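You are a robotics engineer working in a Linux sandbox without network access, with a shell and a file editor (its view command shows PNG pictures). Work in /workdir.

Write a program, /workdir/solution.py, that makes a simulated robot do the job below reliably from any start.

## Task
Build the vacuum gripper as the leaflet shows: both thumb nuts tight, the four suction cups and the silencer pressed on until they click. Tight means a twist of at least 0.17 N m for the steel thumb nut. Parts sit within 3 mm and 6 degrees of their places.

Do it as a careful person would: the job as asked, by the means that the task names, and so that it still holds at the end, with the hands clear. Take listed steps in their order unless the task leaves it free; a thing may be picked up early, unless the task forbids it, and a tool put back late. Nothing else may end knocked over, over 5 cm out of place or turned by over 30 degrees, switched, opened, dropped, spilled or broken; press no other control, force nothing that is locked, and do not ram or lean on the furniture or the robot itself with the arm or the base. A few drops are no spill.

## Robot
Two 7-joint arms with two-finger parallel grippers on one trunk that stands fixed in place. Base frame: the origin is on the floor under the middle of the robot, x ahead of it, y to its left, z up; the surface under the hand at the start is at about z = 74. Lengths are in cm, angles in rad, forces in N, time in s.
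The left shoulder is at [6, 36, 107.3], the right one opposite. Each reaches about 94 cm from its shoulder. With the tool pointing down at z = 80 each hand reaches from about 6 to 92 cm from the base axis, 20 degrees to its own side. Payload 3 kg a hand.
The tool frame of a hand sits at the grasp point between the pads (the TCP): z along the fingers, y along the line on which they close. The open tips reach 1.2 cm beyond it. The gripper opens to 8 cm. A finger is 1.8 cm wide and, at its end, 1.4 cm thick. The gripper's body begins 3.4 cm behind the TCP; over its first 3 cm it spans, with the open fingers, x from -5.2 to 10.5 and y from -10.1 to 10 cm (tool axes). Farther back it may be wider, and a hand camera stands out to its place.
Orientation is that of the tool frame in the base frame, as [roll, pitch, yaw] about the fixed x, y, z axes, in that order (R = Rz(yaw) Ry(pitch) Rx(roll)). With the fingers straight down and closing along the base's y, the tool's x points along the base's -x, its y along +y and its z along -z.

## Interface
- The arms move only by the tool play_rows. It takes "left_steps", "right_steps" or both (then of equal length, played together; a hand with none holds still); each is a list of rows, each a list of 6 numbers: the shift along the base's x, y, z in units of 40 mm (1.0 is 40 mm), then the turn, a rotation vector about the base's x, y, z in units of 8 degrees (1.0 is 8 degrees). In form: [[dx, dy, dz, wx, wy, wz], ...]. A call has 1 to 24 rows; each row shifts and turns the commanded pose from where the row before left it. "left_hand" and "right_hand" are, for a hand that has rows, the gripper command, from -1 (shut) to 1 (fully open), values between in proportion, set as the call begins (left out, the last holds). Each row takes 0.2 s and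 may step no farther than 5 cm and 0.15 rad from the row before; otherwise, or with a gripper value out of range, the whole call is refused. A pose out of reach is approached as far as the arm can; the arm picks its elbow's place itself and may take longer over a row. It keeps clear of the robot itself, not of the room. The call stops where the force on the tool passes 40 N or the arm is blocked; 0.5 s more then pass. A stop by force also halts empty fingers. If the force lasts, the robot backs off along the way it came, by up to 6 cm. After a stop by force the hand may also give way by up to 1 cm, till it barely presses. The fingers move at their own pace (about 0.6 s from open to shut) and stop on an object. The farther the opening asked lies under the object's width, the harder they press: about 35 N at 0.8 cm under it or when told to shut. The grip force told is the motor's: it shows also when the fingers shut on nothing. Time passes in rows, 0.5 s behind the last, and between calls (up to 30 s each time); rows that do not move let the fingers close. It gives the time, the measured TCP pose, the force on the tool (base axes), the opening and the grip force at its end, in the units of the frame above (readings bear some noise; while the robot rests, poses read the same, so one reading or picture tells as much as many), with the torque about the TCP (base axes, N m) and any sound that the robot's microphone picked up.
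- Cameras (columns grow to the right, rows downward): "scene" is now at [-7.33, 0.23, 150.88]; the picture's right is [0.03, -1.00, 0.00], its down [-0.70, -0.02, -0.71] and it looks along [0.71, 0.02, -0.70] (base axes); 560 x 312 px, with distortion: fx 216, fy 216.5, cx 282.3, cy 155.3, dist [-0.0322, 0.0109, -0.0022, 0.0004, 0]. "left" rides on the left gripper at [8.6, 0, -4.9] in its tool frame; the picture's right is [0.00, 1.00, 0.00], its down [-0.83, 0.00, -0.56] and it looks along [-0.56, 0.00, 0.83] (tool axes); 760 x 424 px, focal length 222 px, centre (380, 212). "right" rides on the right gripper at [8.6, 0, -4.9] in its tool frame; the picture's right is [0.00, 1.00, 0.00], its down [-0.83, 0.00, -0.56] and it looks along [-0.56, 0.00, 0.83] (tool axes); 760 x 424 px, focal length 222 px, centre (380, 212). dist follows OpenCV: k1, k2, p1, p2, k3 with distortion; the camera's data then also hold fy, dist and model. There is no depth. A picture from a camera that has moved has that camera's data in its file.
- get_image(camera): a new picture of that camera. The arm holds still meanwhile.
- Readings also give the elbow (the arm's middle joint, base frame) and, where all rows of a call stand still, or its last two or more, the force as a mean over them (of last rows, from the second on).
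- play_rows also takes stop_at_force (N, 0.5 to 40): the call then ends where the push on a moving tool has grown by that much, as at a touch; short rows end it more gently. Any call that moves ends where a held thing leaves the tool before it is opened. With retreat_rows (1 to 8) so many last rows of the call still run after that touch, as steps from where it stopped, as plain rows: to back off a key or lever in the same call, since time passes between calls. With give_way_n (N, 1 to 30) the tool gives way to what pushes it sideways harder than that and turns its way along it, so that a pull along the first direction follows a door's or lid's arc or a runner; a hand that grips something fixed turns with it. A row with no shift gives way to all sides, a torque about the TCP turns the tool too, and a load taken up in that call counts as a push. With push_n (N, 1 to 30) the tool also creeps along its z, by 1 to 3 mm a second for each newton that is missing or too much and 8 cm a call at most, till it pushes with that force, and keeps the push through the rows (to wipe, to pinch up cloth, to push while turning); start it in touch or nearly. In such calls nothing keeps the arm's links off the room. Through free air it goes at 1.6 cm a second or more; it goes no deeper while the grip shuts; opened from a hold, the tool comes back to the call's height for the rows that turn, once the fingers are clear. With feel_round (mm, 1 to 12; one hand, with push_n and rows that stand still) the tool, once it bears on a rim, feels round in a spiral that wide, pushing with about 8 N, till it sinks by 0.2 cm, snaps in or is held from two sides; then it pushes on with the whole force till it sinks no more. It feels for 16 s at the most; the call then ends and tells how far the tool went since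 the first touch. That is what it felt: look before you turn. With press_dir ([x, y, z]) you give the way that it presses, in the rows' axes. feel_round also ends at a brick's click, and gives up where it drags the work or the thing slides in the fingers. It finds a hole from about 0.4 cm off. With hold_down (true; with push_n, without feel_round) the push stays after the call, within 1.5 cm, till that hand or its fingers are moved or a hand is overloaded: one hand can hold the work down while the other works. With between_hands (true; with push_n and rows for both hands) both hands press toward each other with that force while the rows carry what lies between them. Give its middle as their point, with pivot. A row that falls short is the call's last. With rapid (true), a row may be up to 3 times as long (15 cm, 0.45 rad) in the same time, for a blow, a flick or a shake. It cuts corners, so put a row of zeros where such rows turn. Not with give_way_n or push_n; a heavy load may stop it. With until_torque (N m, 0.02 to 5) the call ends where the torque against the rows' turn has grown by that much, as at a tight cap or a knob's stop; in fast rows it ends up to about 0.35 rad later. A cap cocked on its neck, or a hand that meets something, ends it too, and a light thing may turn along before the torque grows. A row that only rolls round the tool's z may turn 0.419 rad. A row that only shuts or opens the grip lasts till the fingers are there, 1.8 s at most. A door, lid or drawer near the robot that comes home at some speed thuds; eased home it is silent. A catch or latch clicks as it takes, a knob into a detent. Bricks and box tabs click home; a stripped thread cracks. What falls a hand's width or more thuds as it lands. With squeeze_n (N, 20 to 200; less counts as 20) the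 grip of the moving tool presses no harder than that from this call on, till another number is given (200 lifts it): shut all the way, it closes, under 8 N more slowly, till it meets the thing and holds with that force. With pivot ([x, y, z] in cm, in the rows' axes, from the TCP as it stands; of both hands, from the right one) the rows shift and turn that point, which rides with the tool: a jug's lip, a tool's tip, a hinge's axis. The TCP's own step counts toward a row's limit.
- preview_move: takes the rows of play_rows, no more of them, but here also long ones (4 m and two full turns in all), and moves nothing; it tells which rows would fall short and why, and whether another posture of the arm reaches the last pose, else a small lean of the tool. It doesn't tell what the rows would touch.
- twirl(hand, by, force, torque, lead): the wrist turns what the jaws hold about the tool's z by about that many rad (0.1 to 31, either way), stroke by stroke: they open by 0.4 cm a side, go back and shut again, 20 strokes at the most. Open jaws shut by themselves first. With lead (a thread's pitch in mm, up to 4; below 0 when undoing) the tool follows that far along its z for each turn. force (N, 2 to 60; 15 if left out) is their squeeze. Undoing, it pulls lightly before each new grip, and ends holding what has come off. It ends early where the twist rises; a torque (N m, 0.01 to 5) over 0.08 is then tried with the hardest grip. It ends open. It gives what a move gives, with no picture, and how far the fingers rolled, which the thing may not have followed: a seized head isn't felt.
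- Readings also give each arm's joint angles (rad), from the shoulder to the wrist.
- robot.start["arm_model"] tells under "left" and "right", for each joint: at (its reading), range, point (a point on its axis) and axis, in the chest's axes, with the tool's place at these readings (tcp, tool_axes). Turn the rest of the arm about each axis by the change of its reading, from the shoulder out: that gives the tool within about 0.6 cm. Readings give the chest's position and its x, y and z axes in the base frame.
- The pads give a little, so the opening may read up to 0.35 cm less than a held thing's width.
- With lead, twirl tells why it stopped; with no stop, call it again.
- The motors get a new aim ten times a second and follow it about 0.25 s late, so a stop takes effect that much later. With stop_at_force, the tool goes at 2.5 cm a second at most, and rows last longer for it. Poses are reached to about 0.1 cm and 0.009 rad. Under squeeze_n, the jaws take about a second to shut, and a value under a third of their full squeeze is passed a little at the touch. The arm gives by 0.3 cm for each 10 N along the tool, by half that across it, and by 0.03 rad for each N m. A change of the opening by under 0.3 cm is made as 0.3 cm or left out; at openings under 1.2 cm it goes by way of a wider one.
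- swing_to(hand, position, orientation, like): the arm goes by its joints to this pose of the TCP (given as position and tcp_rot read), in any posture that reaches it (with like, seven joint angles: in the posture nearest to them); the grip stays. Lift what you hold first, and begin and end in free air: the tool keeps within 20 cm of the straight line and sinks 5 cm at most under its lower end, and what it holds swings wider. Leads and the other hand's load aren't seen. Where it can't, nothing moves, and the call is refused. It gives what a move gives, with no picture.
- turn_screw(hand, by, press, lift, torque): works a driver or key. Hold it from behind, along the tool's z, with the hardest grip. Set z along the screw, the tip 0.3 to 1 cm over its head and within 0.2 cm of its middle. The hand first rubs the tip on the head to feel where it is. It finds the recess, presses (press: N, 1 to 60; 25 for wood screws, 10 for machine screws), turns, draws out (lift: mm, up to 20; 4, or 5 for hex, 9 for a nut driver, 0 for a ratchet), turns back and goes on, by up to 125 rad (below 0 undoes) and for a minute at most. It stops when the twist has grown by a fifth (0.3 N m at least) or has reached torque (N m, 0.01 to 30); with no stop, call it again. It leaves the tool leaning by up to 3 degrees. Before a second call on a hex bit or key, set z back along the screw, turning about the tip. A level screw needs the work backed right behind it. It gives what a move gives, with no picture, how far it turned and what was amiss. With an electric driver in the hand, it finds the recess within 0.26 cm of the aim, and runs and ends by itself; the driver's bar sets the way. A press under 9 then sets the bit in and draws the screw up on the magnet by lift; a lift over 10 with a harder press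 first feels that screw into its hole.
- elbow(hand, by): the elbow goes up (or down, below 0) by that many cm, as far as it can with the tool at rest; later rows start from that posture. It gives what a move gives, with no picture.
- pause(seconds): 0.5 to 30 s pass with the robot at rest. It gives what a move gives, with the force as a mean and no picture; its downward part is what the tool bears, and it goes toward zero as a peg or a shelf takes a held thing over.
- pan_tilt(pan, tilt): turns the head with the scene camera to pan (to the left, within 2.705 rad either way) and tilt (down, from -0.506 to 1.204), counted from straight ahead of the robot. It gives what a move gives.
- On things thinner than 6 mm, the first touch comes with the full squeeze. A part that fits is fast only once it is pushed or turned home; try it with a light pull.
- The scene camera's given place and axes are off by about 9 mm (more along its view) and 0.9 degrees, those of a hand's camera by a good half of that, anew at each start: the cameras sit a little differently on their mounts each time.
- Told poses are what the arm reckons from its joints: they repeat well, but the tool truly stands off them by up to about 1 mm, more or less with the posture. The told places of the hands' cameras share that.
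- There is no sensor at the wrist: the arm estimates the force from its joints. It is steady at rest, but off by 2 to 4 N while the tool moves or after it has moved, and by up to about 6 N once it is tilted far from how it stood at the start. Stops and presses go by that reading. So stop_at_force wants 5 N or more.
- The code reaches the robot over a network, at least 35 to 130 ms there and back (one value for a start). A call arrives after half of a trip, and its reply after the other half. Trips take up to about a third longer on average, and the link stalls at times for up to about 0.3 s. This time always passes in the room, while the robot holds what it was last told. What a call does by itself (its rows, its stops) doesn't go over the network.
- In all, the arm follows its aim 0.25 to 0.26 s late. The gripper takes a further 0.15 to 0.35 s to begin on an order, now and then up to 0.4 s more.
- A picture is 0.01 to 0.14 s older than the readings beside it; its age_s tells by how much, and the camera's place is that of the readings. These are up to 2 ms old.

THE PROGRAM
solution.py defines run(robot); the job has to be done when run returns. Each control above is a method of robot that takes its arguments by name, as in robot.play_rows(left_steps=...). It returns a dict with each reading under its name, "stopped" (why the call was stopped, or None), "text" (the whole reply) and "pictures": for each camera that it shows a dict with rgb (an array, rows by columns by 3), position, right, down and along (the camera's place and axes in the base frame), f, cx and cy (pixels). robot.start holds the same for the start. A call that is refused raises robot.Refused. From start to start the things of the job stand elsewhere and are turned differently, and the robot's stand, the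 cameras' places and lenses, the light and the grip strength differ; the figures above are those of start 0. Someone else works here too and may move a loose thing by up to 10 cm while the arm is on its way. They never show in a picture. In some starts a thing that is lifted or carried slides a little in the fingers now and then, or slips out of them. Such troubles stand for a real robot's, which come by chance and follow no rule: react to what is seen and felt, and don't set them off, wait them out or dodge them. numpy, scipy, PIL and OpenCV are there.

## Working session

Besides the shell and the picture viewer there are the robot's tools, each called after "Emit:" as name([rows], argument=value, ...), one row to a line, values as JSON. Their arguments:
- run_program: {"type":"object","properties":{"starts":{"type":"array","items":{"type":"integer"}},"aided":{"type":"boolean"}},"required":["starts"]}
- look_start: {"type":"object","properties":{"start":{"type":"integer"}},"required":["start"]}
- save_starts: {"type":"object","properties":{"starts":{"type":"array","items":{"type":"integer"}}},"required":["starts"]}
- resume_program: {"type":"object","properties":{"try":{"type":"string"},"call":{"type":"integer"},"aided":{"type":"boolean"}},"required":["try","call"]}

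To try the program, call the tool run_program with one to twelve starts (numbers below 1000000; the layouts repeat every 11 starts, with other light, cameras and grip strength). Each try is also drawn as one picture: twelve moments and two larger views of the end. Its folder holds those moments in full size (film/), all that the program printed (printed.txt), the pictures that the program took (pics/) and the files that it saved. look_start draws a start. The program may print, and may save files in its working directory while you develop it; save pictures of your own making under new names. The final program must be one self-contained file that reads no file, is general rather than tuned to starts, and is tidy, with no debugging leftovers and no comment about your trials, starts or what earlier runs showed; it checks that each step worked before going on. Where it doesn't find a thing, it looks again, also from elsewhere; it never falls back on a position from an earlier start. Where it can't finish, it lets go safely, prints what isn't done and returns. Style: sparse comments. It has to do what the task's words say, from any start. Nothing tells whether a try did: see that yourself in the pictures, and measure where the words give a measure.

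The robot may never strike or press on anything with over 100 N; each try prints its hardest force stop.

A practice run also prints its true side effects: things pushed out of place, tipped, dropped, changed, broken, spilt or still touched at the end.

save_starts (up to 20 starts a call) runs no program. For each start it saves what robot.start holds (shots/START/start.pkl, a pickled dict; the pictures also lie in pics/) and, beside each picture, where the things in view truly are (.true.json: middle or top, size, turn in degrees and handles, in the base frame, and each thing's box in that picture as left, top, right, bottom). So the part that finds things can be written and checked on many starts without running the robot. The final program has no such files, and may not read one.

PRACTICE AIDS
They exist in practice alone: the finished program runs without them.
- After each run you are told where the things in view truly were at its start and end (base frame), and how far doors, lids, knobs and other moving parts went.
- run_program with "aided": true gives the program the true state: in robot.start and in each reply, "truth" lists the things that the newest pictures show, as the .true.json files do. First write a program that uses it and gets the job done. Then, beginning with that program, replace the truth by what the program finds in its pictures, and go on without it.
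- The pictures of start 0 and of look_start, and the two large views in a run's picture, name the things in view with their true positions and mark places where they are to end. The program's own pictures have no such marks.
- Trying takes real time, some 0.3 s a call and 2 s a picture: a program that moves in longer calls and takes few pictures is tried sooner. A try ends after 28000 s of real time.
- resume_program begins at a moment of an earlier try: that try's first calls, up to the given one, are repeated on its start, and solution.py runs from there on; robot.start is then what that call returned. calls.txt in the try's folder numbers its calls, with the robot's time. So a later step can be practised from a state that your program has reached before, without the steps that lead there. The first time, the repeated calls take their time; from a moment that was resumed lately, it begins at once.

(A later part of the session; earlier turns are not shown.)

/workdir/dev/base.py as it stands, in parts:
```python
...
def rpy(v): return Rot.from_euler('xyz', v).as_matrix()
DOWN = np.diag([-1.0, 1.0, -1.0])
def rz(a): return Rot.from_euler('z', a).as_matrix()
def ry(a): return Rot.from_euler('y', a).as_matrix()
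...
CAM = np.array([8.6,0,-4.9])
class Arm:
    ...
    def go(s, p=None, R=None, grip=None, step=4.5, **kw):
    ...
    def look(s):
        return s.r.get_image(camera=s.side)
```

View /workdir/pics/v007.png

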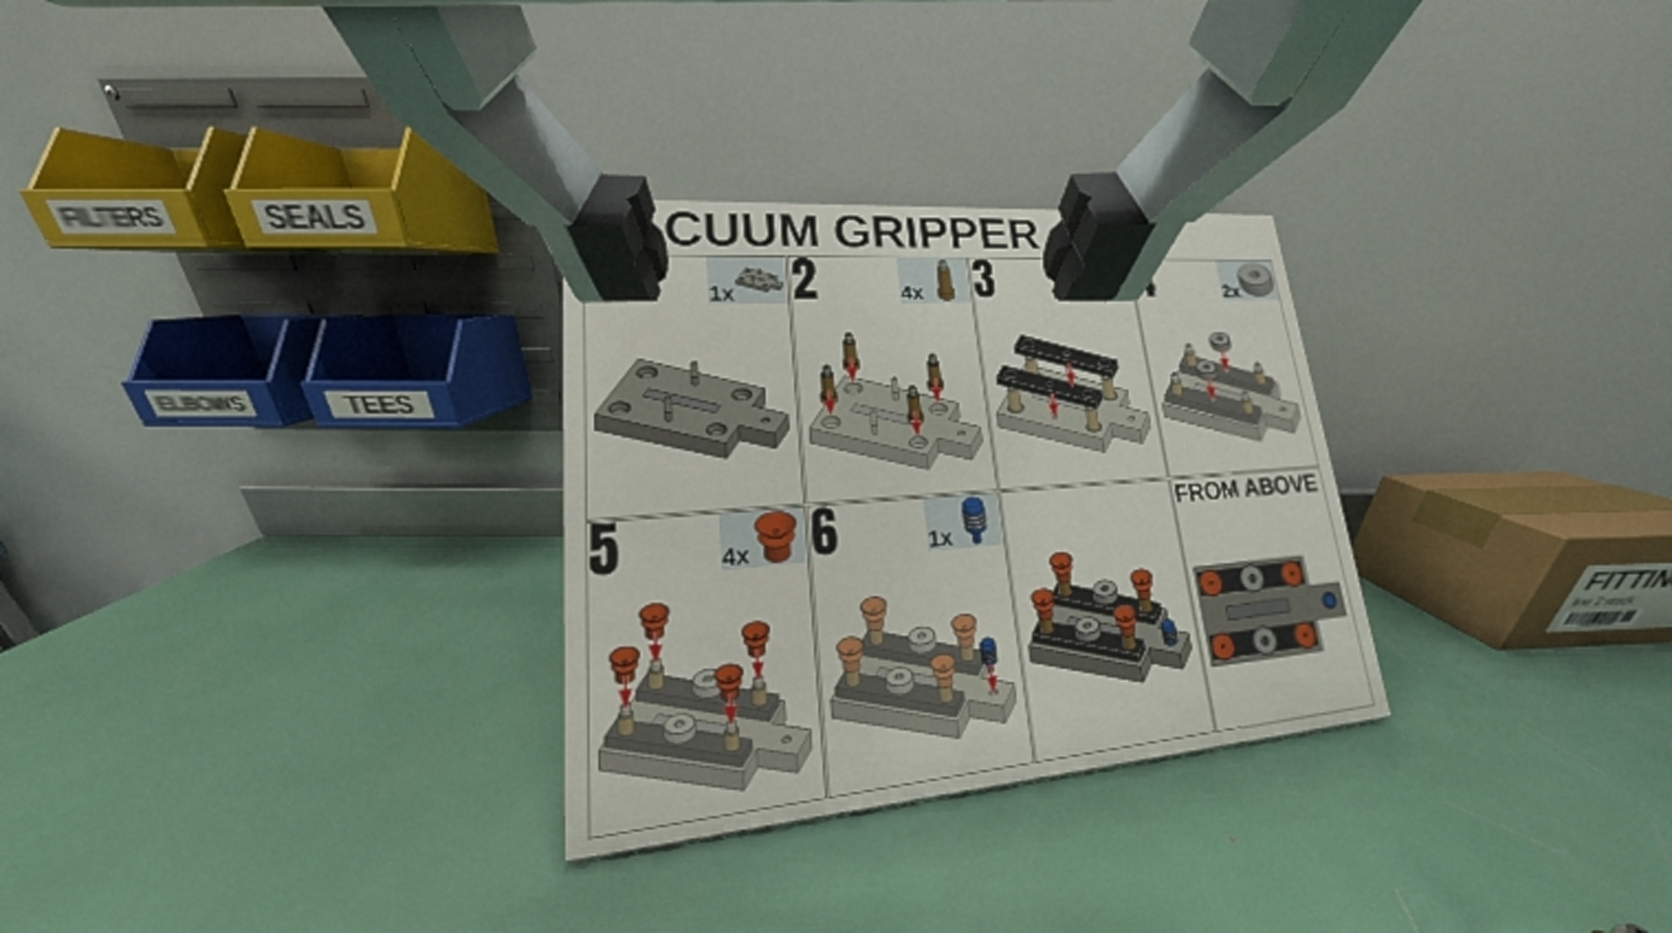

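View /workdir/pics/v024.png

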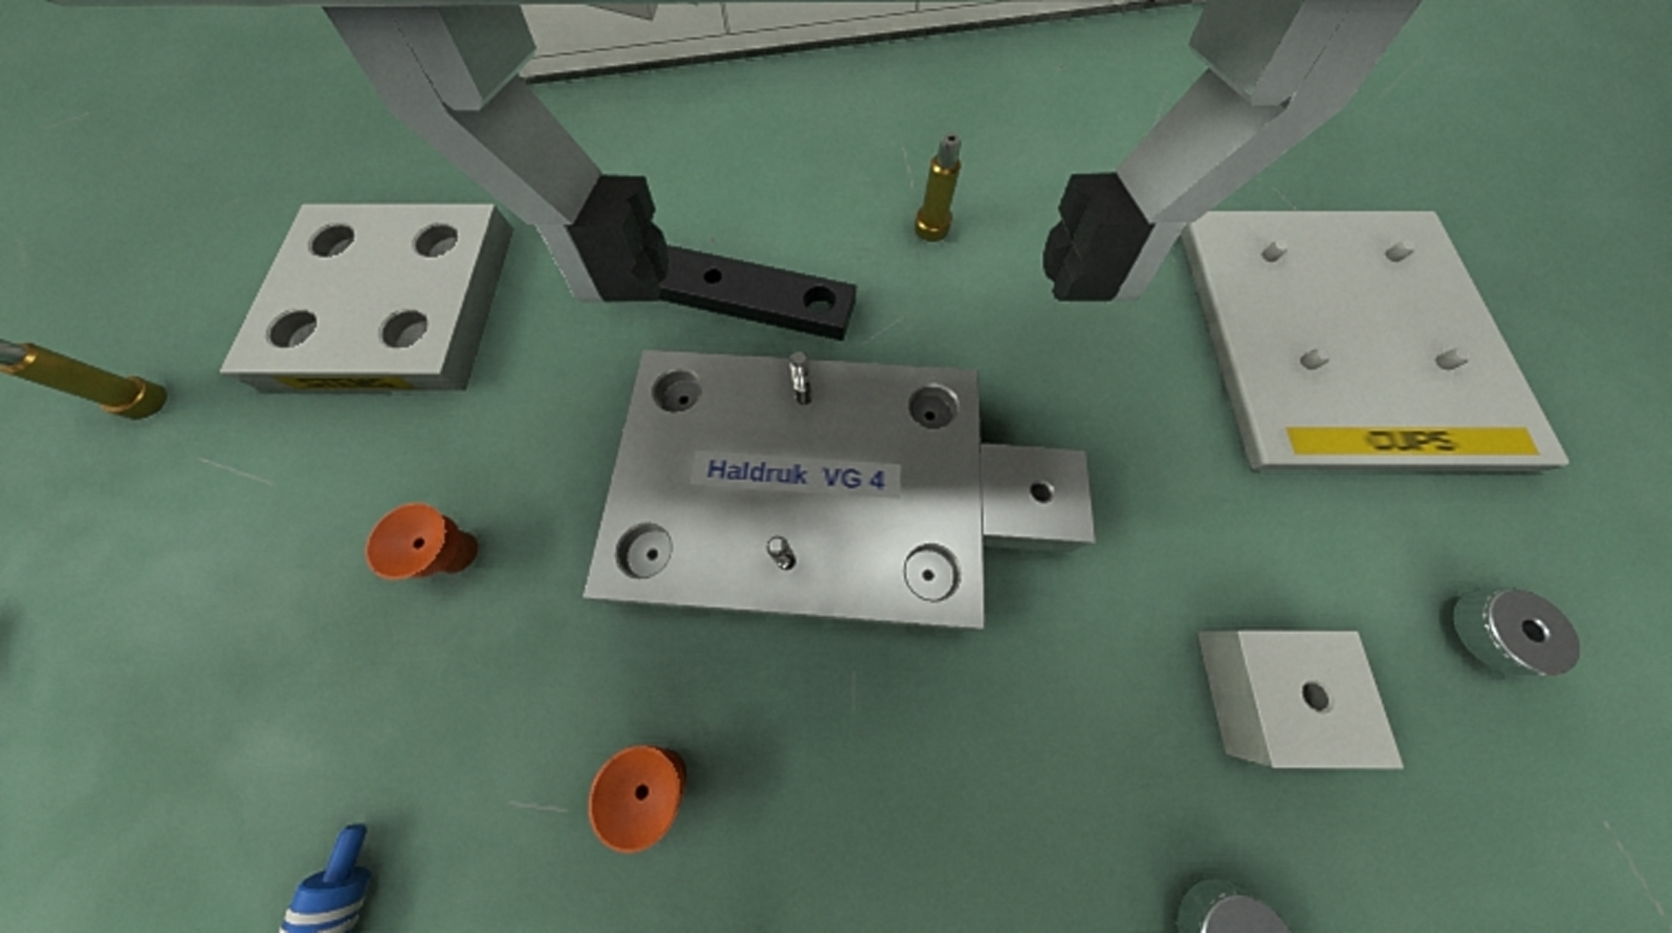

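```bash
cd /workdir; python3 -c "
import cv2,numpy as np
i=cv2.imread(f'runs/002_start0/pics/007_left.png')[::-1,::-1]
a=i[90:400,250:640]
cv2.imwrite(f'pics/leaf.png',cv2.resize(a,None,fx=4,fy=4,interpolation=cv2.INTER_CUBIC))
"; cat runs/002_start0/pics/024_left.json
```

```text
{"position": [68.65, 6.42, 91.2], "right": [-0.0012, 1.0, -0.0036], "down": [0.9418, 0.0022, 0.3361], "along": [0.3361, -0.003, -0.9418], "f": 221.7, "cx": 380.0, "cy": 212.0, "age_s": 0.028}
```

View /workdir/pics/leaf.png

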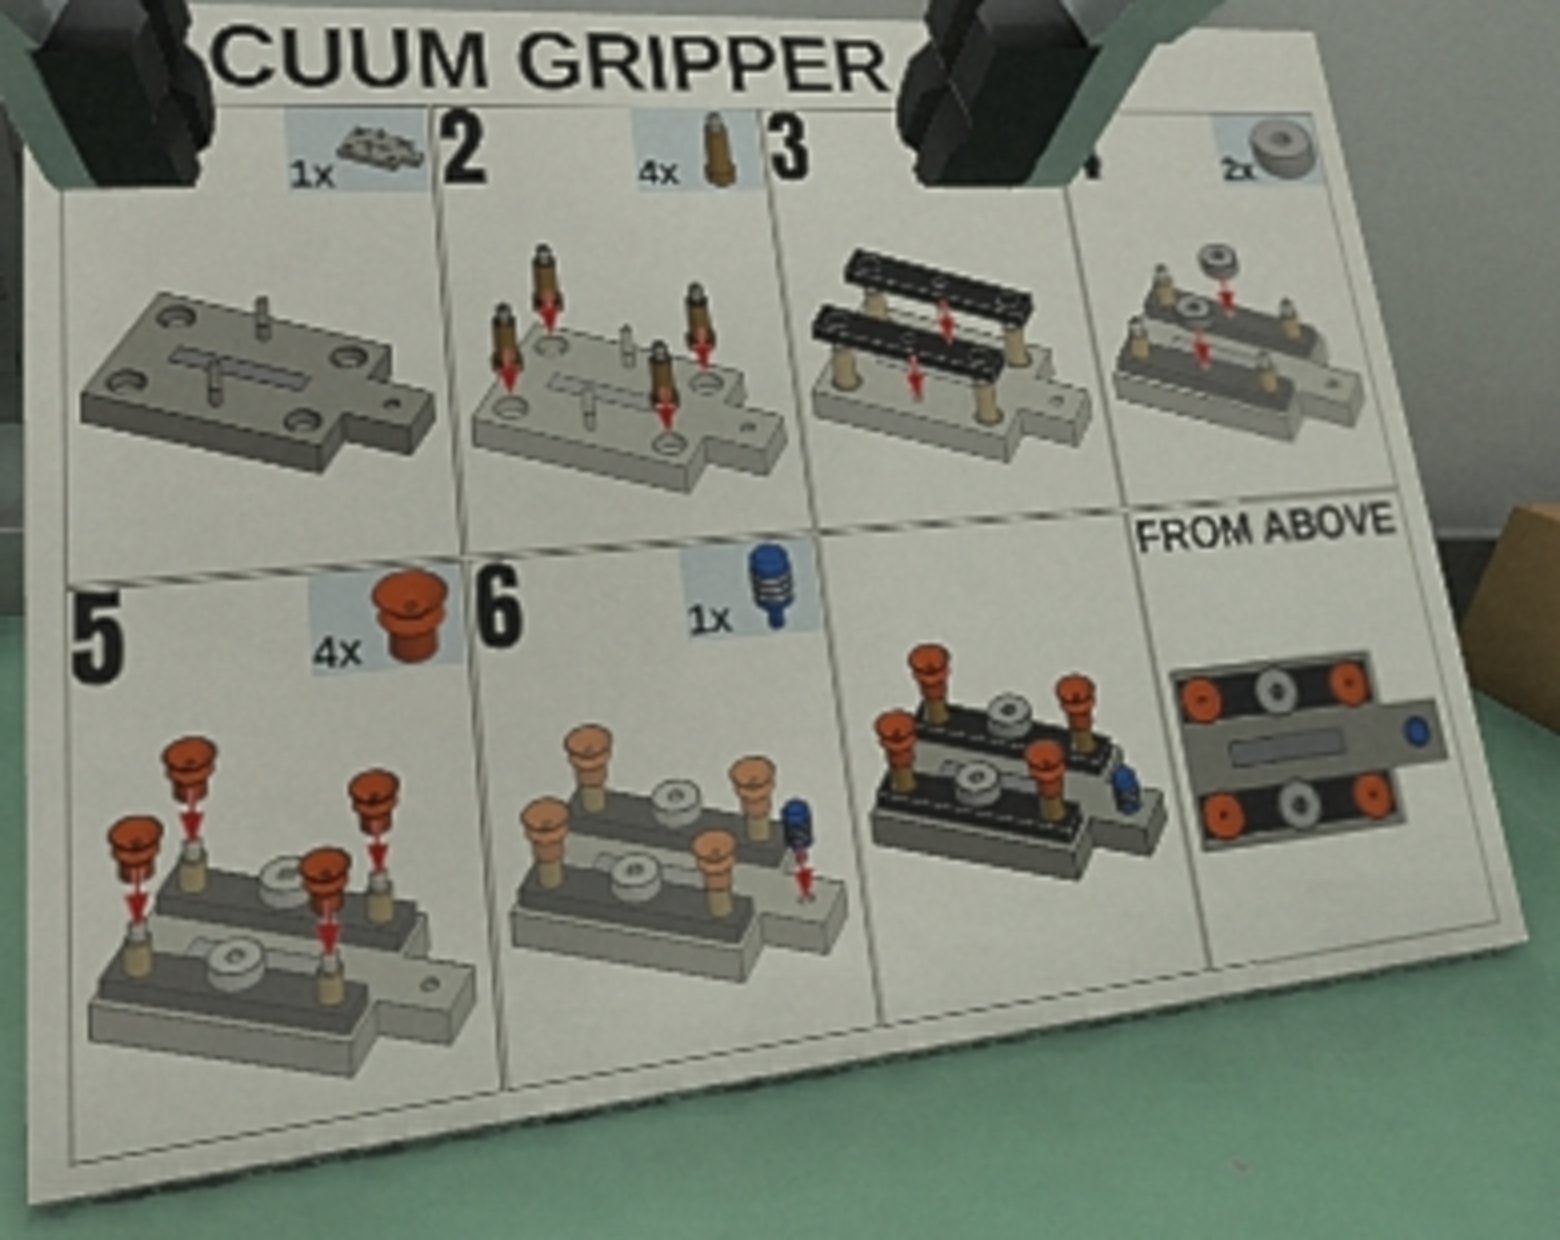

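```bash
cd /workdir; cat >> dev/base.py <<'EOF'

CAM_R = np.array([[0,1,0],[-0.8272,0,-0.5618],[-0.5618,0,0.8272]]).T
def tool_for_cam(eye, target, down):
    eye=np.array(eye,float); a=np.array(target,float)-eye; a/=np.linalg.norm(a)
    d=np.array(down,float); d-=a*(d@a); d/=np.linalg.norm(d)
    R=np.column_stack([np.cross(d,a),d,a])@CAM_R.T
    R=Rot.from_matrix(R).as_matrix()
    return eye-R@CAM, R
import pickle
LOG=[]
def snap(arm, tag):
    o=arm.look()
    LOG.append(dict(tag=tag, side=arm.side, pic=o['pictures'][arm.side], o={k:v for k,v in o.items() if k not in('pictures','text')}))
    return o
def dump(name='log.pkl'): pickle.dump(LOG,open(name,'wb'))
EOF
cat dev/base.py > solution.py; cat >> solution.py <<'EOF'
def run(robot):
    L = Arm(robot,'left'); Rr = Arm(robot,'right')
    Rr.go([45,-45,108])
    # calibration views of manifold
    T=np.array([72,8,76.])
    for yaw,tilt,dist in [(0,0.6,15),(0,0.25,15),(0.8,0.5,15),(-0.8,0.5,15),(1.57,0.5,15),(-1.57,0.5,15),(-2.4,0.5,16),(-1.57,0.1,17),(0,0.05,17),(0,0.8,20)]:
        d=rz(yaw)@np.array([np.sin(tilt),0,-np.cos(tilt)])
        p,R=tool_for_cam(T-d*dist,T,rz(yaw)@np.array([1,0,0.5]))
        if p[2]<82: p[2]=82
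        o=L.go(p,R); print(p.round(1),o['left_position']); snap(L,'cal')
    for nm,T in [('stem',[58.1,8.5,76]),('sil',[61.7,20.8,74.7]),('cup',[71.3,20.4,75]),('bar',[63.1,35.3,75]),('nut',[60.9,-3.8,75])]:
        T=np.array(T)
        L.go([L.p[0],L.p[1],86],DOWN)
        L.go([T[0],T[1],86],DOWN)
        o=L.go([T[0]-1,T[1],76.5],DOWN); snap(L,nm)
        o=L.go([T[0]+4,T[1],80.5],ry(0.35)@DOWN); snap(L,nm)
    L.go([50,25,100],DOWN)
    # look at the right hand from its side
    Rr.go([50,-12,100],DOWN)
    p,R=tool_for_cam([50,13,102],[50,-12,104],[0,0,1]); o=L.go(p,R); print(p,o['left_position'],o['left_tcp_rot']); snap(L,'hand')
    Rr.go([50,-12,100],rz(-1.57)@DOWN); snap(L,'hand')
    Rr.go([50,-6,100],rz(-1.57)@DOWN,grip=-0.5); snap(L,'hand');snap(Rr,'own')
    Rr.go(None,None,grip=-1); Rr.go();Rr.go(); snap(Rr,'own')
    Rr.go([50,-12,100],rz(0.7)@DOWN,grip=1); snap(L,'hand')
    dump()
EOF
```

```text
(no output)
```

Emit:
run_program(starts=[0])

```text
start 0: the program ran to its end; ended at 76 s after 66 calls; force stops 0; side effects: none; picture: runs/003_start0/film.png
truly, at the start (base frame, cm): gripper manifold middle [73.6, 6.5, 76.2], turned -94.0 degrees; brass cup stem middle [58.1, 8.5, 76.1], turned 74.0 degrees; brass cup stem middle [86.1, 2.6, 76.1], turned 50.0 degrees; brass cup stem middle [77.2, 34.5, 76.1], turned -14.0 degrees; brass cup stem middle [92.0, -12.2, 76.1], turned -96.0 degrees; clamp bar middle [63.1, 35.3, 74.5], turned 16.0 degrees; clamp bar middle [82.7, 12.1, 74.5], turned -105.0 degrees; suction cup middle [71.3, 20.4, 75.1], turned -26.0 degrees; suction cup middle [64.5, 12.2, 75.1], turned 116.0 degrees; suction cup middle [70.6, -29.8, 75.1], turned 26.0 degrees; suction cup middle [62.4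, -21.5, 75.1], turned 21.0 degrees; steel thumb nut middle [68.9, -14.6, 74.7], turned 30.0 degrees; steel thumb nut middle [60.9, -3.8, 74.7], turned -53.0 degrees; silencer cartridge middle [61.7, 20.8, 74.7], turned -95.0 degrees; silencer block middle [67.0, -7.0, 74.9], turned -90.0 degrees; cup board middle [80.5, -14.0, 74.7], turned -90.0 degrees
truly, at the end (base frame, cm): gripper manifold middle [73.6, 6.4, 76.2], turned -94.0 degrees; brass cup stem middle [58.1, 8.5, 76.1], turned 74.0 degrees; brass cup stem middle [86.1, 2.6, 76.1], turned 50.0 degrees; brass cup stem middle [77.2, 34.5, 76.1], turned -14.0 degrees; clamp bar middle [63.1, 35.3, 74.5], turned 16.0 degrees; clamp bar middle [82.7, 12.1, 74.5], turned -105.0 degrees; suction cup middle [71.3, 20.4, 75.1], turned -26.0 degrees; suction cup middle [64.5, 12.2, 75.1], turned 116.0 degrees; suction cup middle [70.6, -29.8, 75.1], turned 26.0 degrees; suction cup middle [62.4, -21.5, 75.1], turned 21.0 degrees; steel thumb nut middle [68.9, -14.6, 74.7], turned 30.0 degrees; steel thumb nut middle [60.9, -3.8, 74.7], turned -53.0 degrees; silencer cartridge middle [61.7, 20.8, 74.7], turned -95.0 degrees; silencer block middle [67.0, -7.0, 74.9], turned -90.0 degrees; cup board middle [80.5, -14.0, 74.7], turned -90.0 degrees
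[72.1  8.  83.5] [72.07, 7.97, 83.52]
[74.7  8.  83. ] [74.57, 8.0, 83.09]
[72.6  8.6 83.5] [72.63, 8.65, 83.45]
[72.6  7.4 83.5] [72.65, 7.32, 83.39]
[72.   8.9 83.5] [71.96, 8.91, 83.43]
[72.   7.1 83.5] [72.0, 8.31, 83.46]
[71.7  7.7 84.3] [72.0, 8.36, 83.44]
[72.   4.5 84.5] [72.0, 8.37, 83.44]
[76.   8.  84.3] [74.49, 8.22, 84.03]
[67.1  8.  86.9] [67.12, 8.1, 86.86]
[ 50.           4.49079789 107.05603397] [50.0, 4.44, 107.07] [3.126, 1.056, 1.555]
```

```bash
cd /workdir; ls runs/003_start0; cat > dev/mont.py <<'EOF'
import cv2,numpy as np,pickle
def mont(ims,cols,name,scale=1.0):
    ims=[cv2.resize(np.ascontiguousarray(i),None,fx=scale,fy=scale,interpolation=cv2.INTER_CUBIC if scale>1 else cv2.INTER_AREA) for i in ims]
    h=max(i.shape[0] for i in ims); w=max(i.shape[1] for i in ims)
    ims=[np.pad(i,((0,h-i.shape[0]),(0,w-i.shape[1]),(0,0))) for i in ims]
    while len(ims)%cols: ims.append(ims[0]*0)
    m=np.vstack([np.hstack(ims[i:i+cols]) for i in range(0,len(ims),cols)])
    cv2.imwrite('/workdir/pics/'+name+'.png',m[...,::-1])
EOF
cd dev; python3 -c "
from mont import *
L=pickle.load(open('../runs/003_start0/log.pkl','rb'))
for i,l in enumerate(L): print(i,l['tag'],l['o'][l['side']+'_position'],l['o'][l['side']+'_tcp_rot'],l['o'][l['side']+'_joint angles'])
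mont([l['pic']['rgb'][::-1,::-1] for l in L[20:26]],2,'m1',1.1)
mont([l['pic']['rgb'][::-1,::-1][40:280,260:500] for l in L[10:20]],5,'m2',1.6)
"
```

```text
calls.txt
film
film.png
log.pkl
pics
printed.txt
solution.pyTraceback (most recent call last):
  File "<string>", line 4, in <module>
    for i,l in enumerate(L): print(i,l['tag'],l['o'][l['side']+'_position'],l['o'][l['side']+'_tcp_rot'],l['o'][l['side']+'_joint angles'])
                                              ~~~~~~^^^^^^^^^^^^^^^^^^^^^^^
KeyError: 'left_position'
```

View /workdir/pics/m1.png

```text
The path /workdir/pics/m1.png does not exist. Please provide a valid path.
```

View /workdir/pics/m2.png

```text
The path /workdir/pics/m2.png does not exist. Please provide a valid path.
```

```bash
cd /workdir/dev; python3 -c "
from mont import *
L=pickle.load(open('../runs/003_start0/log.pkl','rb'))
print(L[0]['o'], {k:v for k,v in L[0]['pic'].items() if k!='rgb'})
mont([l['pic']['rgb'][::-1,::-1] for l in L[20:26]],2,'m1',1.1)
mont([l['pic']['rgb'][::-1,::-1][40:280,260:500] for l in L[10:20]],5,'m2',1.6)
"
```

```text
{'stopped': None, 'taken': ''} {'position': array([63.54,  7.88, 88.39]), 'right': array([ 9.e-04,  1.e+00, -7.e-04]), 'down': array([ 8.288e-01, -4.000e-04,  5.595e-01]), 'along': array([ 0.5595, -0.001 , -0.8288]), 'f': 221.7, 'cx': 380.0, 'cy': 212.0, 'age_s': 0.039}
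```

View /workdir/pics/m1.png

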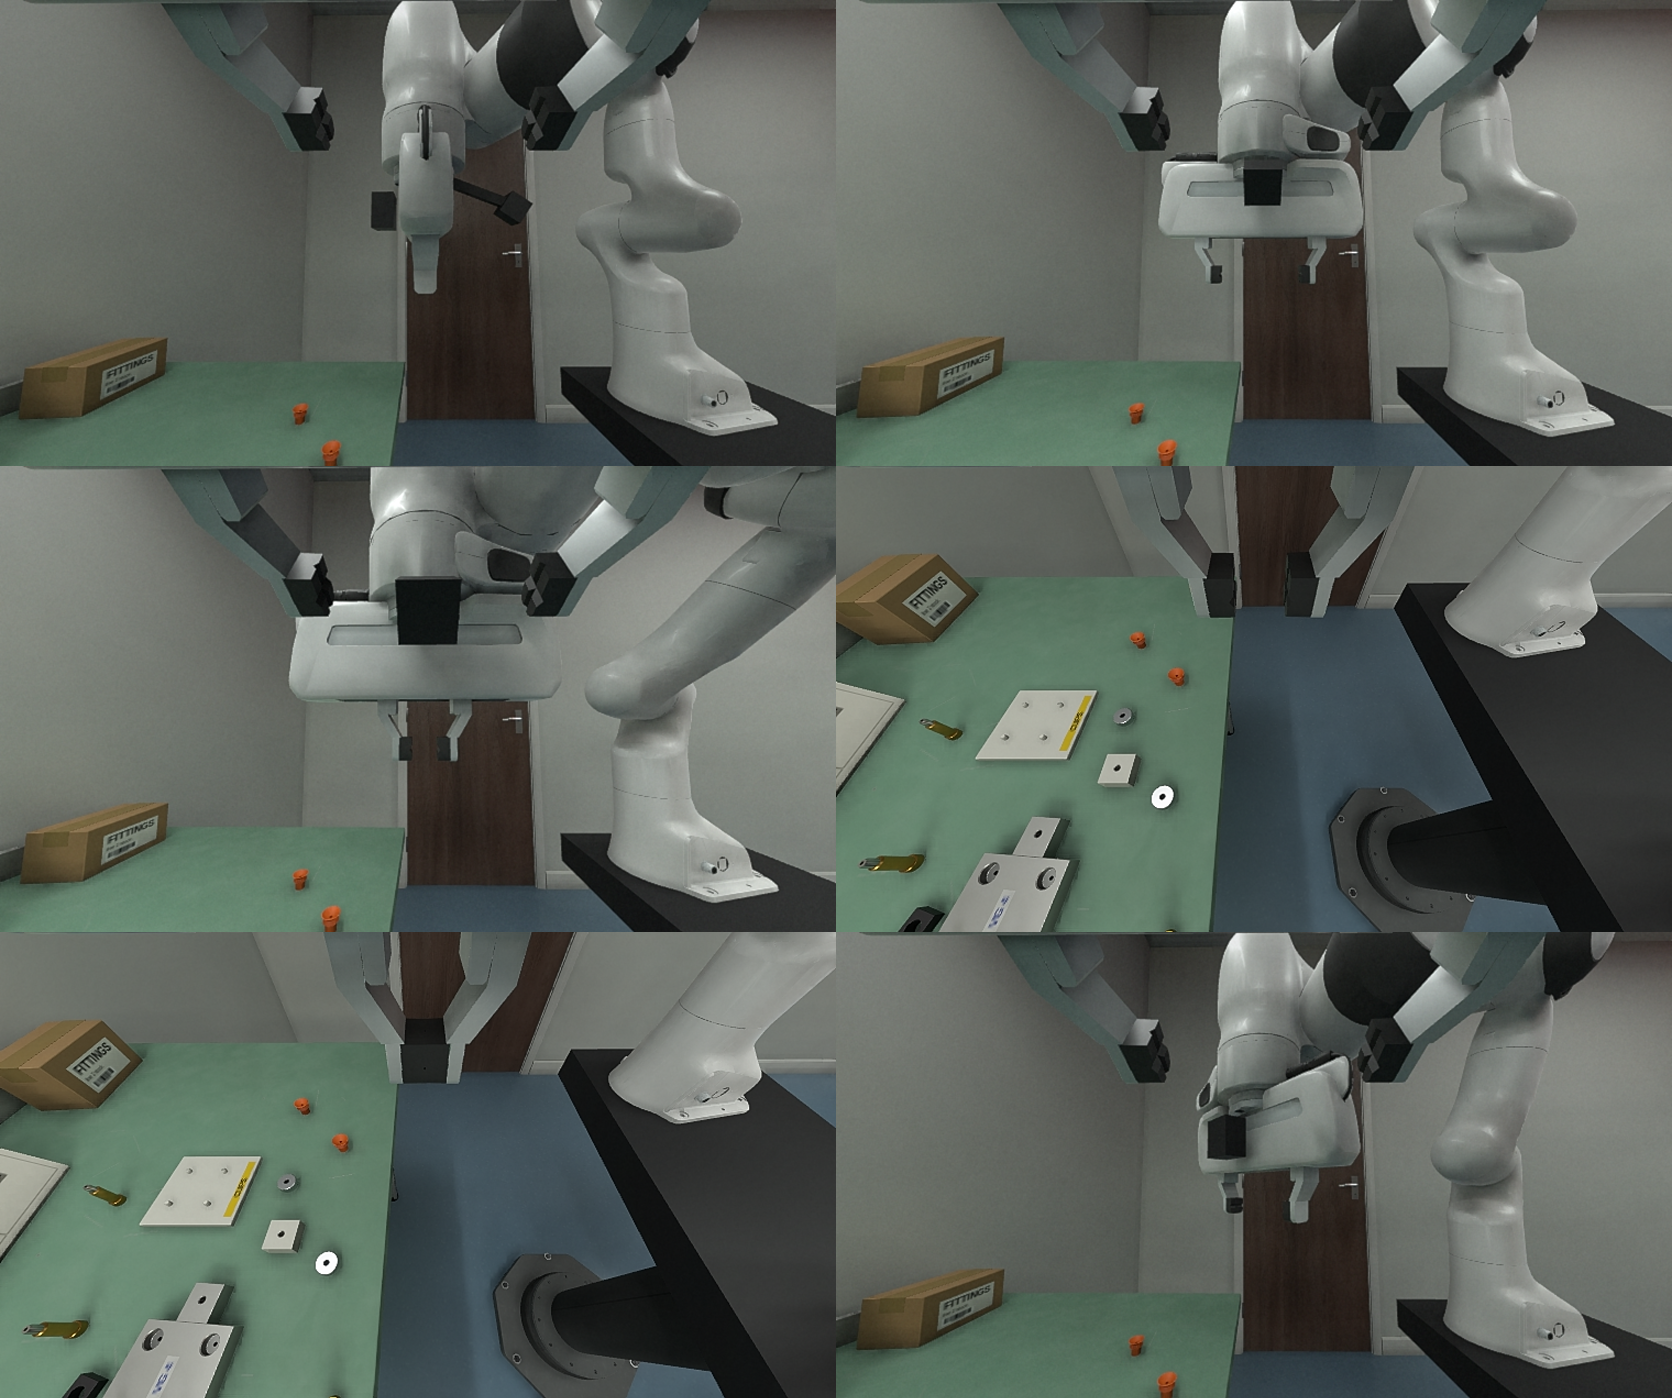

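View /workdir/pics/m2.png

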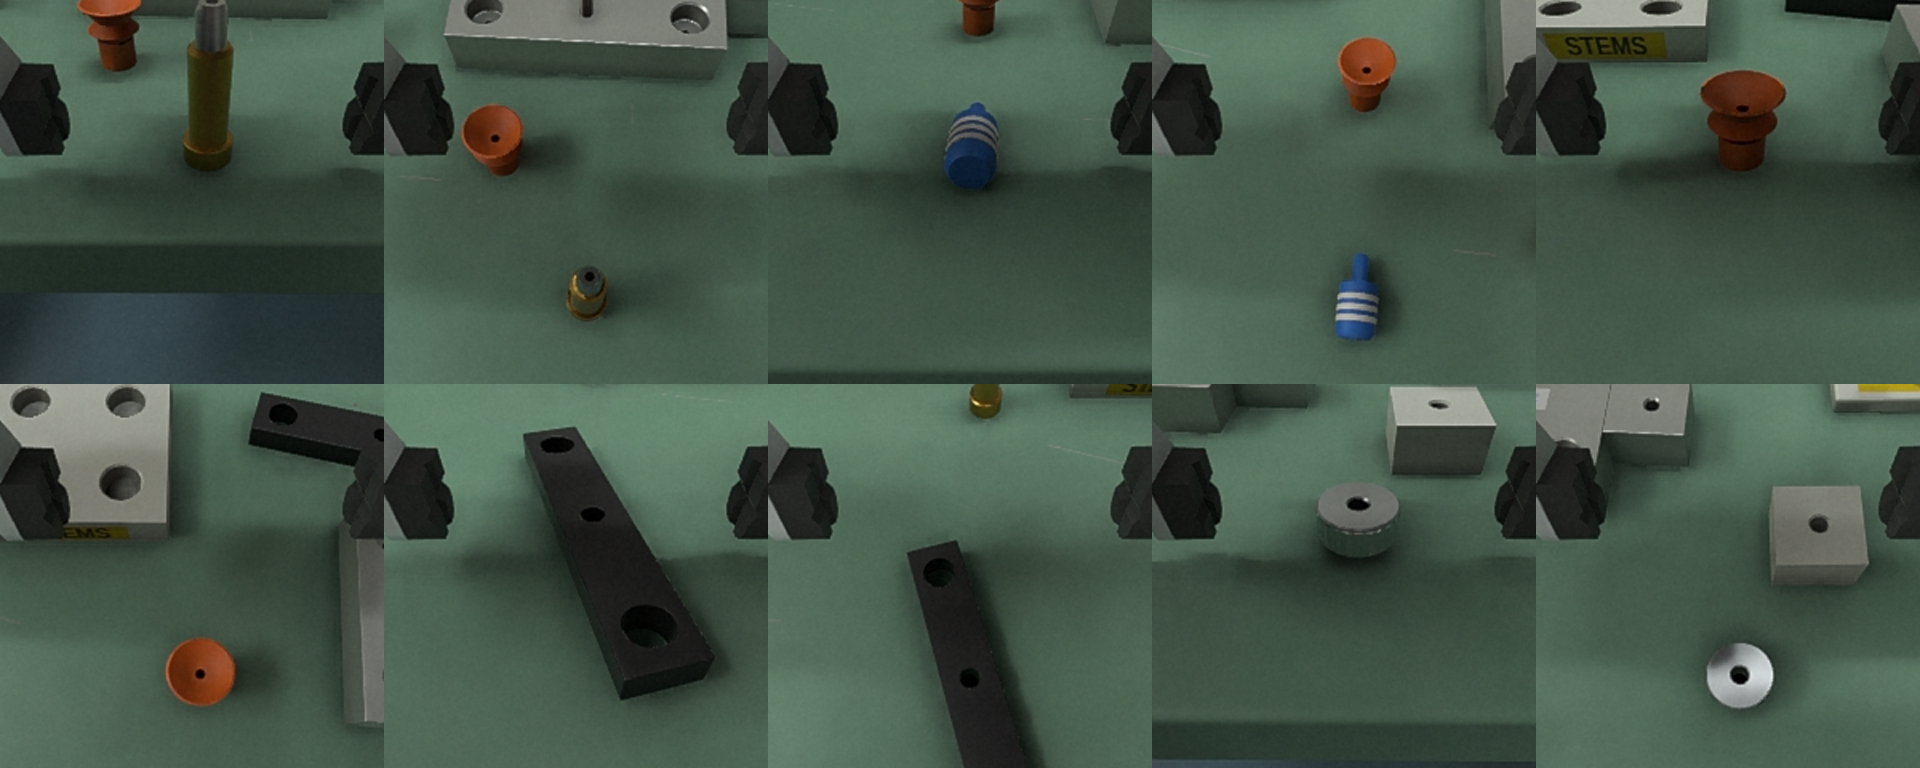

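```bash
cd /workdir/dev; python3 -c "
from mont import *
L=pickle.load(open('../runs/003_start0/log.pkl','rb'))
f=lambda i:L[i]['pic']['rgb'][::-1,::-1]
g=lambda a:(255*(a/255.)**0.6).astype(np.uint8)
r=lambda a,s:cv2.resize(np.ascontiguousarray(a),None,fx=s,fy=s,interpolation=cv2.INTER_CUBIC)
mont([r(f(20)[80:280,320:500],3),r(g(f(22)[200:285,330:445]),5),r(g(f(20)[60:160,240:330]),6),r(g(f(23)[60:160,315:455]),4.3),r(g(f(24)[40:160,325:445]),5),r(g(f(14)[60:160,335:435]),6)],3,'m1',1)
print(L[20]['pic']['position'],L[20]['pic']['along'],L[20]['pic']['down'])
"
```

```text
[ 50.11  12.98 102.01] [-0.001  -0.9965  0.0838] [-0.0057  0.0838  0.9965]
```

View /workdir/pics/m1.png

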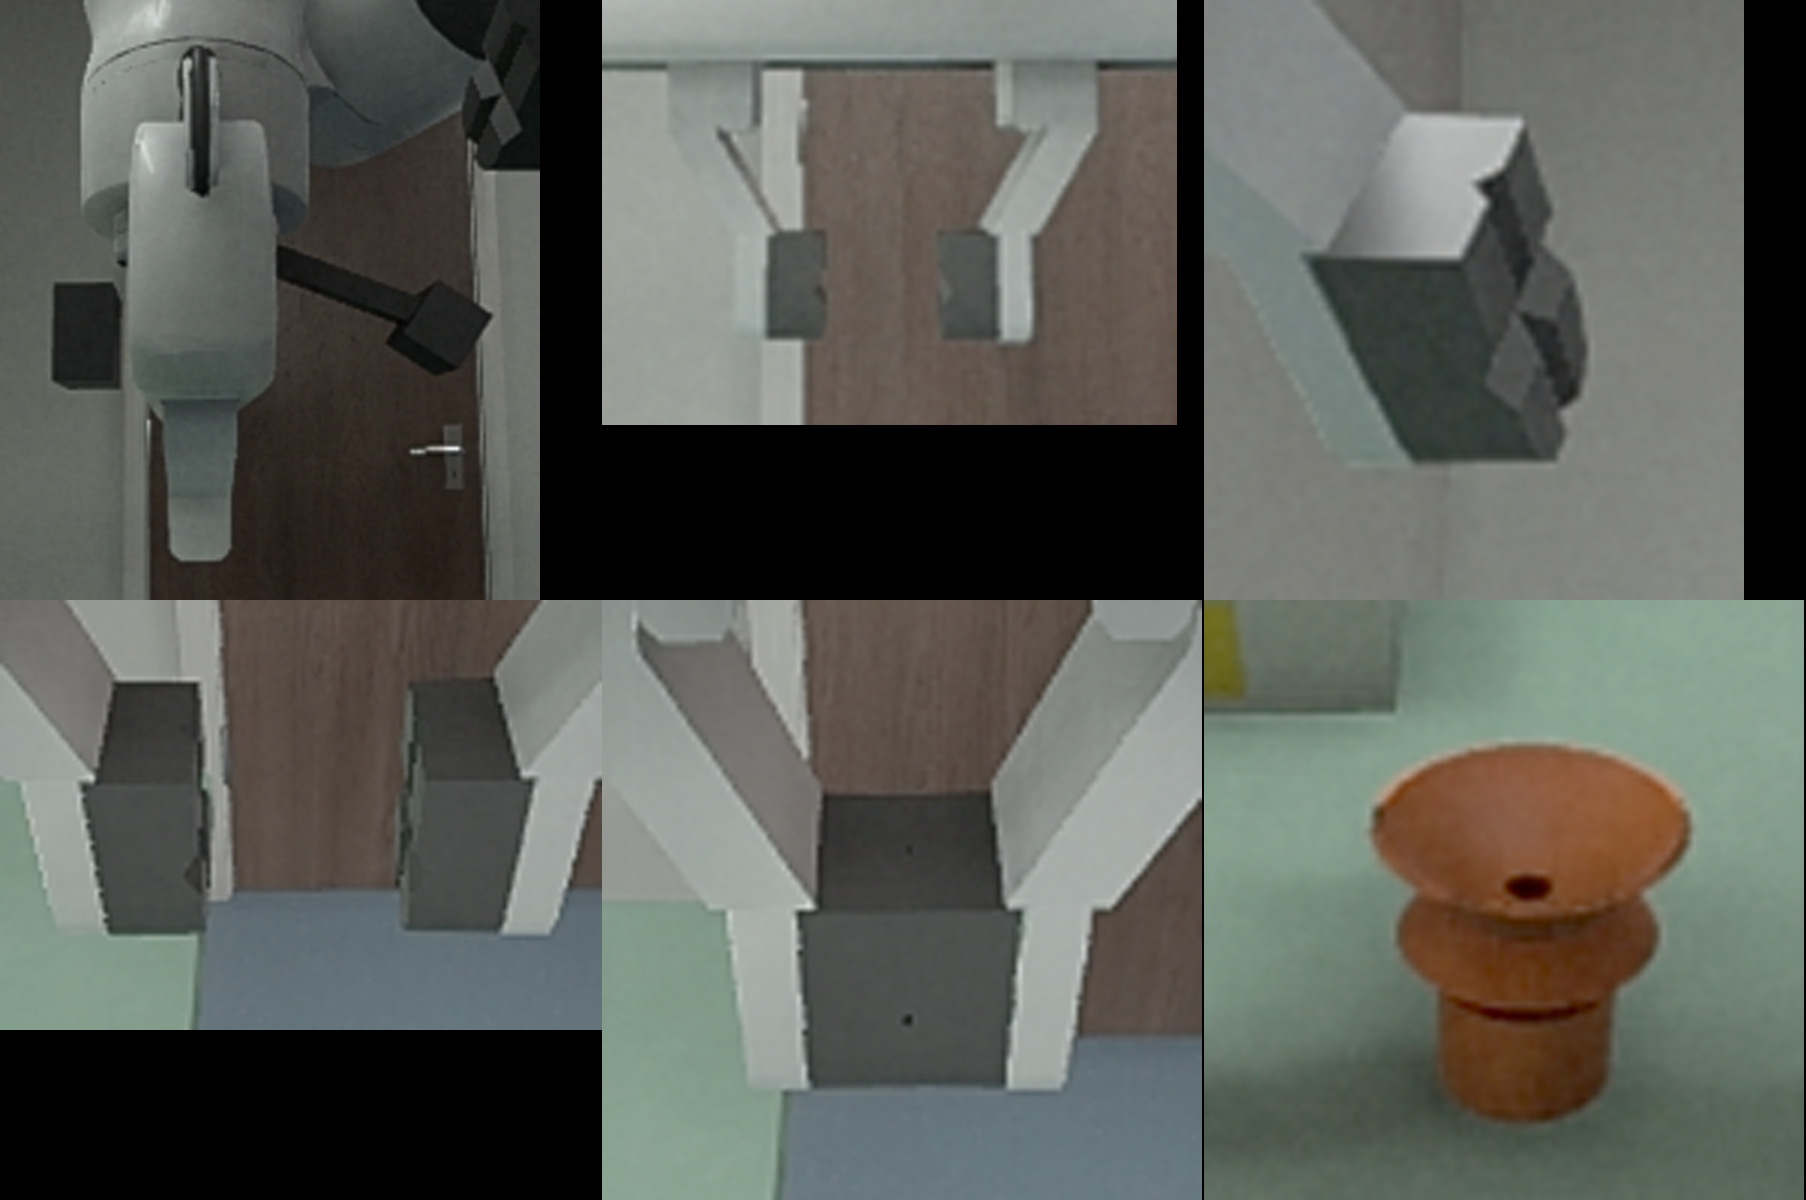

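```bash
cd /workdir/dev; python3 -c "
from mont import *
from base import *
ims=[]
for s in range(11):
    d=pickle.load(open(f'../shots/{s}/start.pkl','rb'))
    for side in ['left','right']:
        c=d['pictures'][side]; R=rpy(d[side+'_tcp_rot']); p=np.array(d[side+'_position'])
        print(s,side,p,(R.T@(c['position']-p)).round(2),(R.T@c['along']).round(4),(R.T@c['right']).round(4),c['f'],c['cx'],c['cy'],c['rgb'].shape,c.get('dist'))
        if side=='left' and s<8: ims.append(c['rgb'][::-1,::-1][0:200,130:630])
mont(ims,3,'m1',1)
"
```

```text
0 left [ 50.26  30.28 108.43] [ 8.54 -0.01 -4.92] [-0.5618 -0.0023  0.8272] [-7.0e-04  1.0e+00  2.4e-03] 221.7 380.0 212.0 (424, 760, 3) None
0 right [ 55.26 -22.46 108.33] [ 8.55 -0.08 -4.84] [-0.562  -0.0014  0.8271] [3.0e-04 1.0e+00 1.8e-03] 221.7 380.0 212.0 (424, 760, 3) None
1 left [ 48.1   24.83 108.26] [ 8.59 -0.04 -4.91] [-0.5629  0.001   0.8265] [-5.0e-04  1.0e+00 -1.5e-03] 221.7 380.0 212.0 (424, 760, 3) None
1 right [ 59.06 -14.93 105.79] [ 8.65 -0.03 -4.84] [-0.5627 -0.      0.8266] [-3.e-04  1.e+00 -2.e-04] 221.7 380.0 212.0 (424, 760, 3) None
2 left [ 51.39  12.89 105.75] [ 8.63 -0.06 -4.93] [-0.5624  0.001   0.8268] [ 5.e-04  1.e+00 -8.e-04] 221.7 380.0 212.0 (424, 760, 3) None
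2 right [ 53.29 -30.48 101.77] [ 8.7   0.04 -4.87] [-0.5619 -0.001   0.8271] [-1.1e-03  1.0e+00  5.0e-04] 221.7 380.0 212.0 (424, 760, 3) None
3 left [ 62.05  31.5  100.66] [ 8.63  0.03 -4.93] [-0.562  -0.      0.8272] [-1.1e-03  1.0e+00 -6.0e-04] 221.7 380.0 212.0 (424, 760, 3) None
3 right [ 57.02 -26.24 103.77] [ 8.61  0.06 -4.86] [-0.5618  0.0017  0.8273] [ 6.0e-04  1.0e+00 -1.6e-03] 221.7 380.0 212.0 (424, 760, 3) None
4 left [57.23 28.46 98.41] [ 8.55  0.05 -4.92] [-5.629e-01 -5.000e-04  8.266e-01] [-1.2e-03  1.0e+00 -3.0e-04] 221.7 380.0 212.0 (424, 760, 3) None
4 right [ 50.82 -21.92  99.24] [ 8.51 -0.02 -4.83] [-5.627e-01  7.000e-04  8.267e-01] [-6.0e-04  1.0e+00 -1.2e-03] 221.7 380.0 212.0 (424, 760, 3) None
5 left [ 51.7   11.3  105.59] [ 8.6   0.02 -4.91] [-0.5616  0.0018  0.8274] [ 0.0014  1.     -0.0011] 221.7 380.0 212.0 (424, 760, 3) None
5 right [ 55.91 -31.05 102.04] [ 8.55  0.08 -4.87] [-5.620e-01 -4.000e-04  8.272e-01] [7.e-04 1.e+00 1.e-03] 221.7 380.0 212.0 (424, 760, 3) None
6 left [ 59.83  35.23 101.51] [ 8.65  0.01 -4.93] [-0.5625 -0.0027  0.8269] [-0.0022  1.      0.0017] 221.7 380.0 212.0 (424, 760, 3) None
6 right [ 62.88 -17.85  99.97] [ 8.68 -0.01 -4.84] [-0.5632 -0.0013  0.8264] [-2.1e-03  1.0e+00  1.0e-04] 221.7 380.0 212.0 (424, 760, 3) None
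7 left [55.2  16.35 99.86] [ 8.56 -0.02 -4.94] [-5.610e-01 -2.000e-04  8.279e-01] [-0.0018  1.     -0.001 ] 221.7 380.0 212.0 (424, 760, 3) None
7 right [ 60.8  -33.95 107.27] [ 8.61 -0.08 -4.87] [-5.612e-01 -2.000e-04  8.276e-01] [-1.1e-03  1.0e+00 -5.0e-04] 221.7 380.0 212.0 (424, 760, 3) None
8 left [57.75 27.56 99.89] [ 8.59 -0.05 -4.9 ] [-0.5624  0.0017  0.8268] [ 0.0011  1.     -0.0012] 221.7 380.0 212.0 (424, 760, 3) None
8 right [ 49.62 -15.7  104.33] [ 8.65 -0.05 -4.83] [-0.5627  0.002   0.8266] [ 0.0015  1.     -0.0013] 221.7 380.0 212.0 (424, 760, 3) None
9 left [ 54.62  20.69 104.68] [ 8.63 -0.06 -4.91] [-5.630e-01  1.000e-04  8.265e-01] [1.1e-03 1.0e+00 7.0e-04] 221.7 380.0 212.0 (424, 760, 3) None
9 right [ 56.28 -29.6  107.77] [ 8.61 -0.04 -4.65] [-0.563   0.0014  0.8265] [ 0.001  1.    -0.001] 221.7 380.0 212.0 (424, 760, 3) None
10 left [ 47.83  22.74 103.93] [ 8.63 -0.06 -4.9 ] [-0.564   0.0019  0.8257] [-6.0e-04  1.0e+00 -2.7e-03] 221.7 380.0 212.0 (424, 760, 3) None
10 right [ 50.74 -14.64 107.02] [ 8.66 -0.02 -4.87] [-0.5638  0.0017  0.8258] [ 7.0e-04  1.0e+00 -1.6e-03] 221.7 380.0 212.0 (424, 760, 3) None
```

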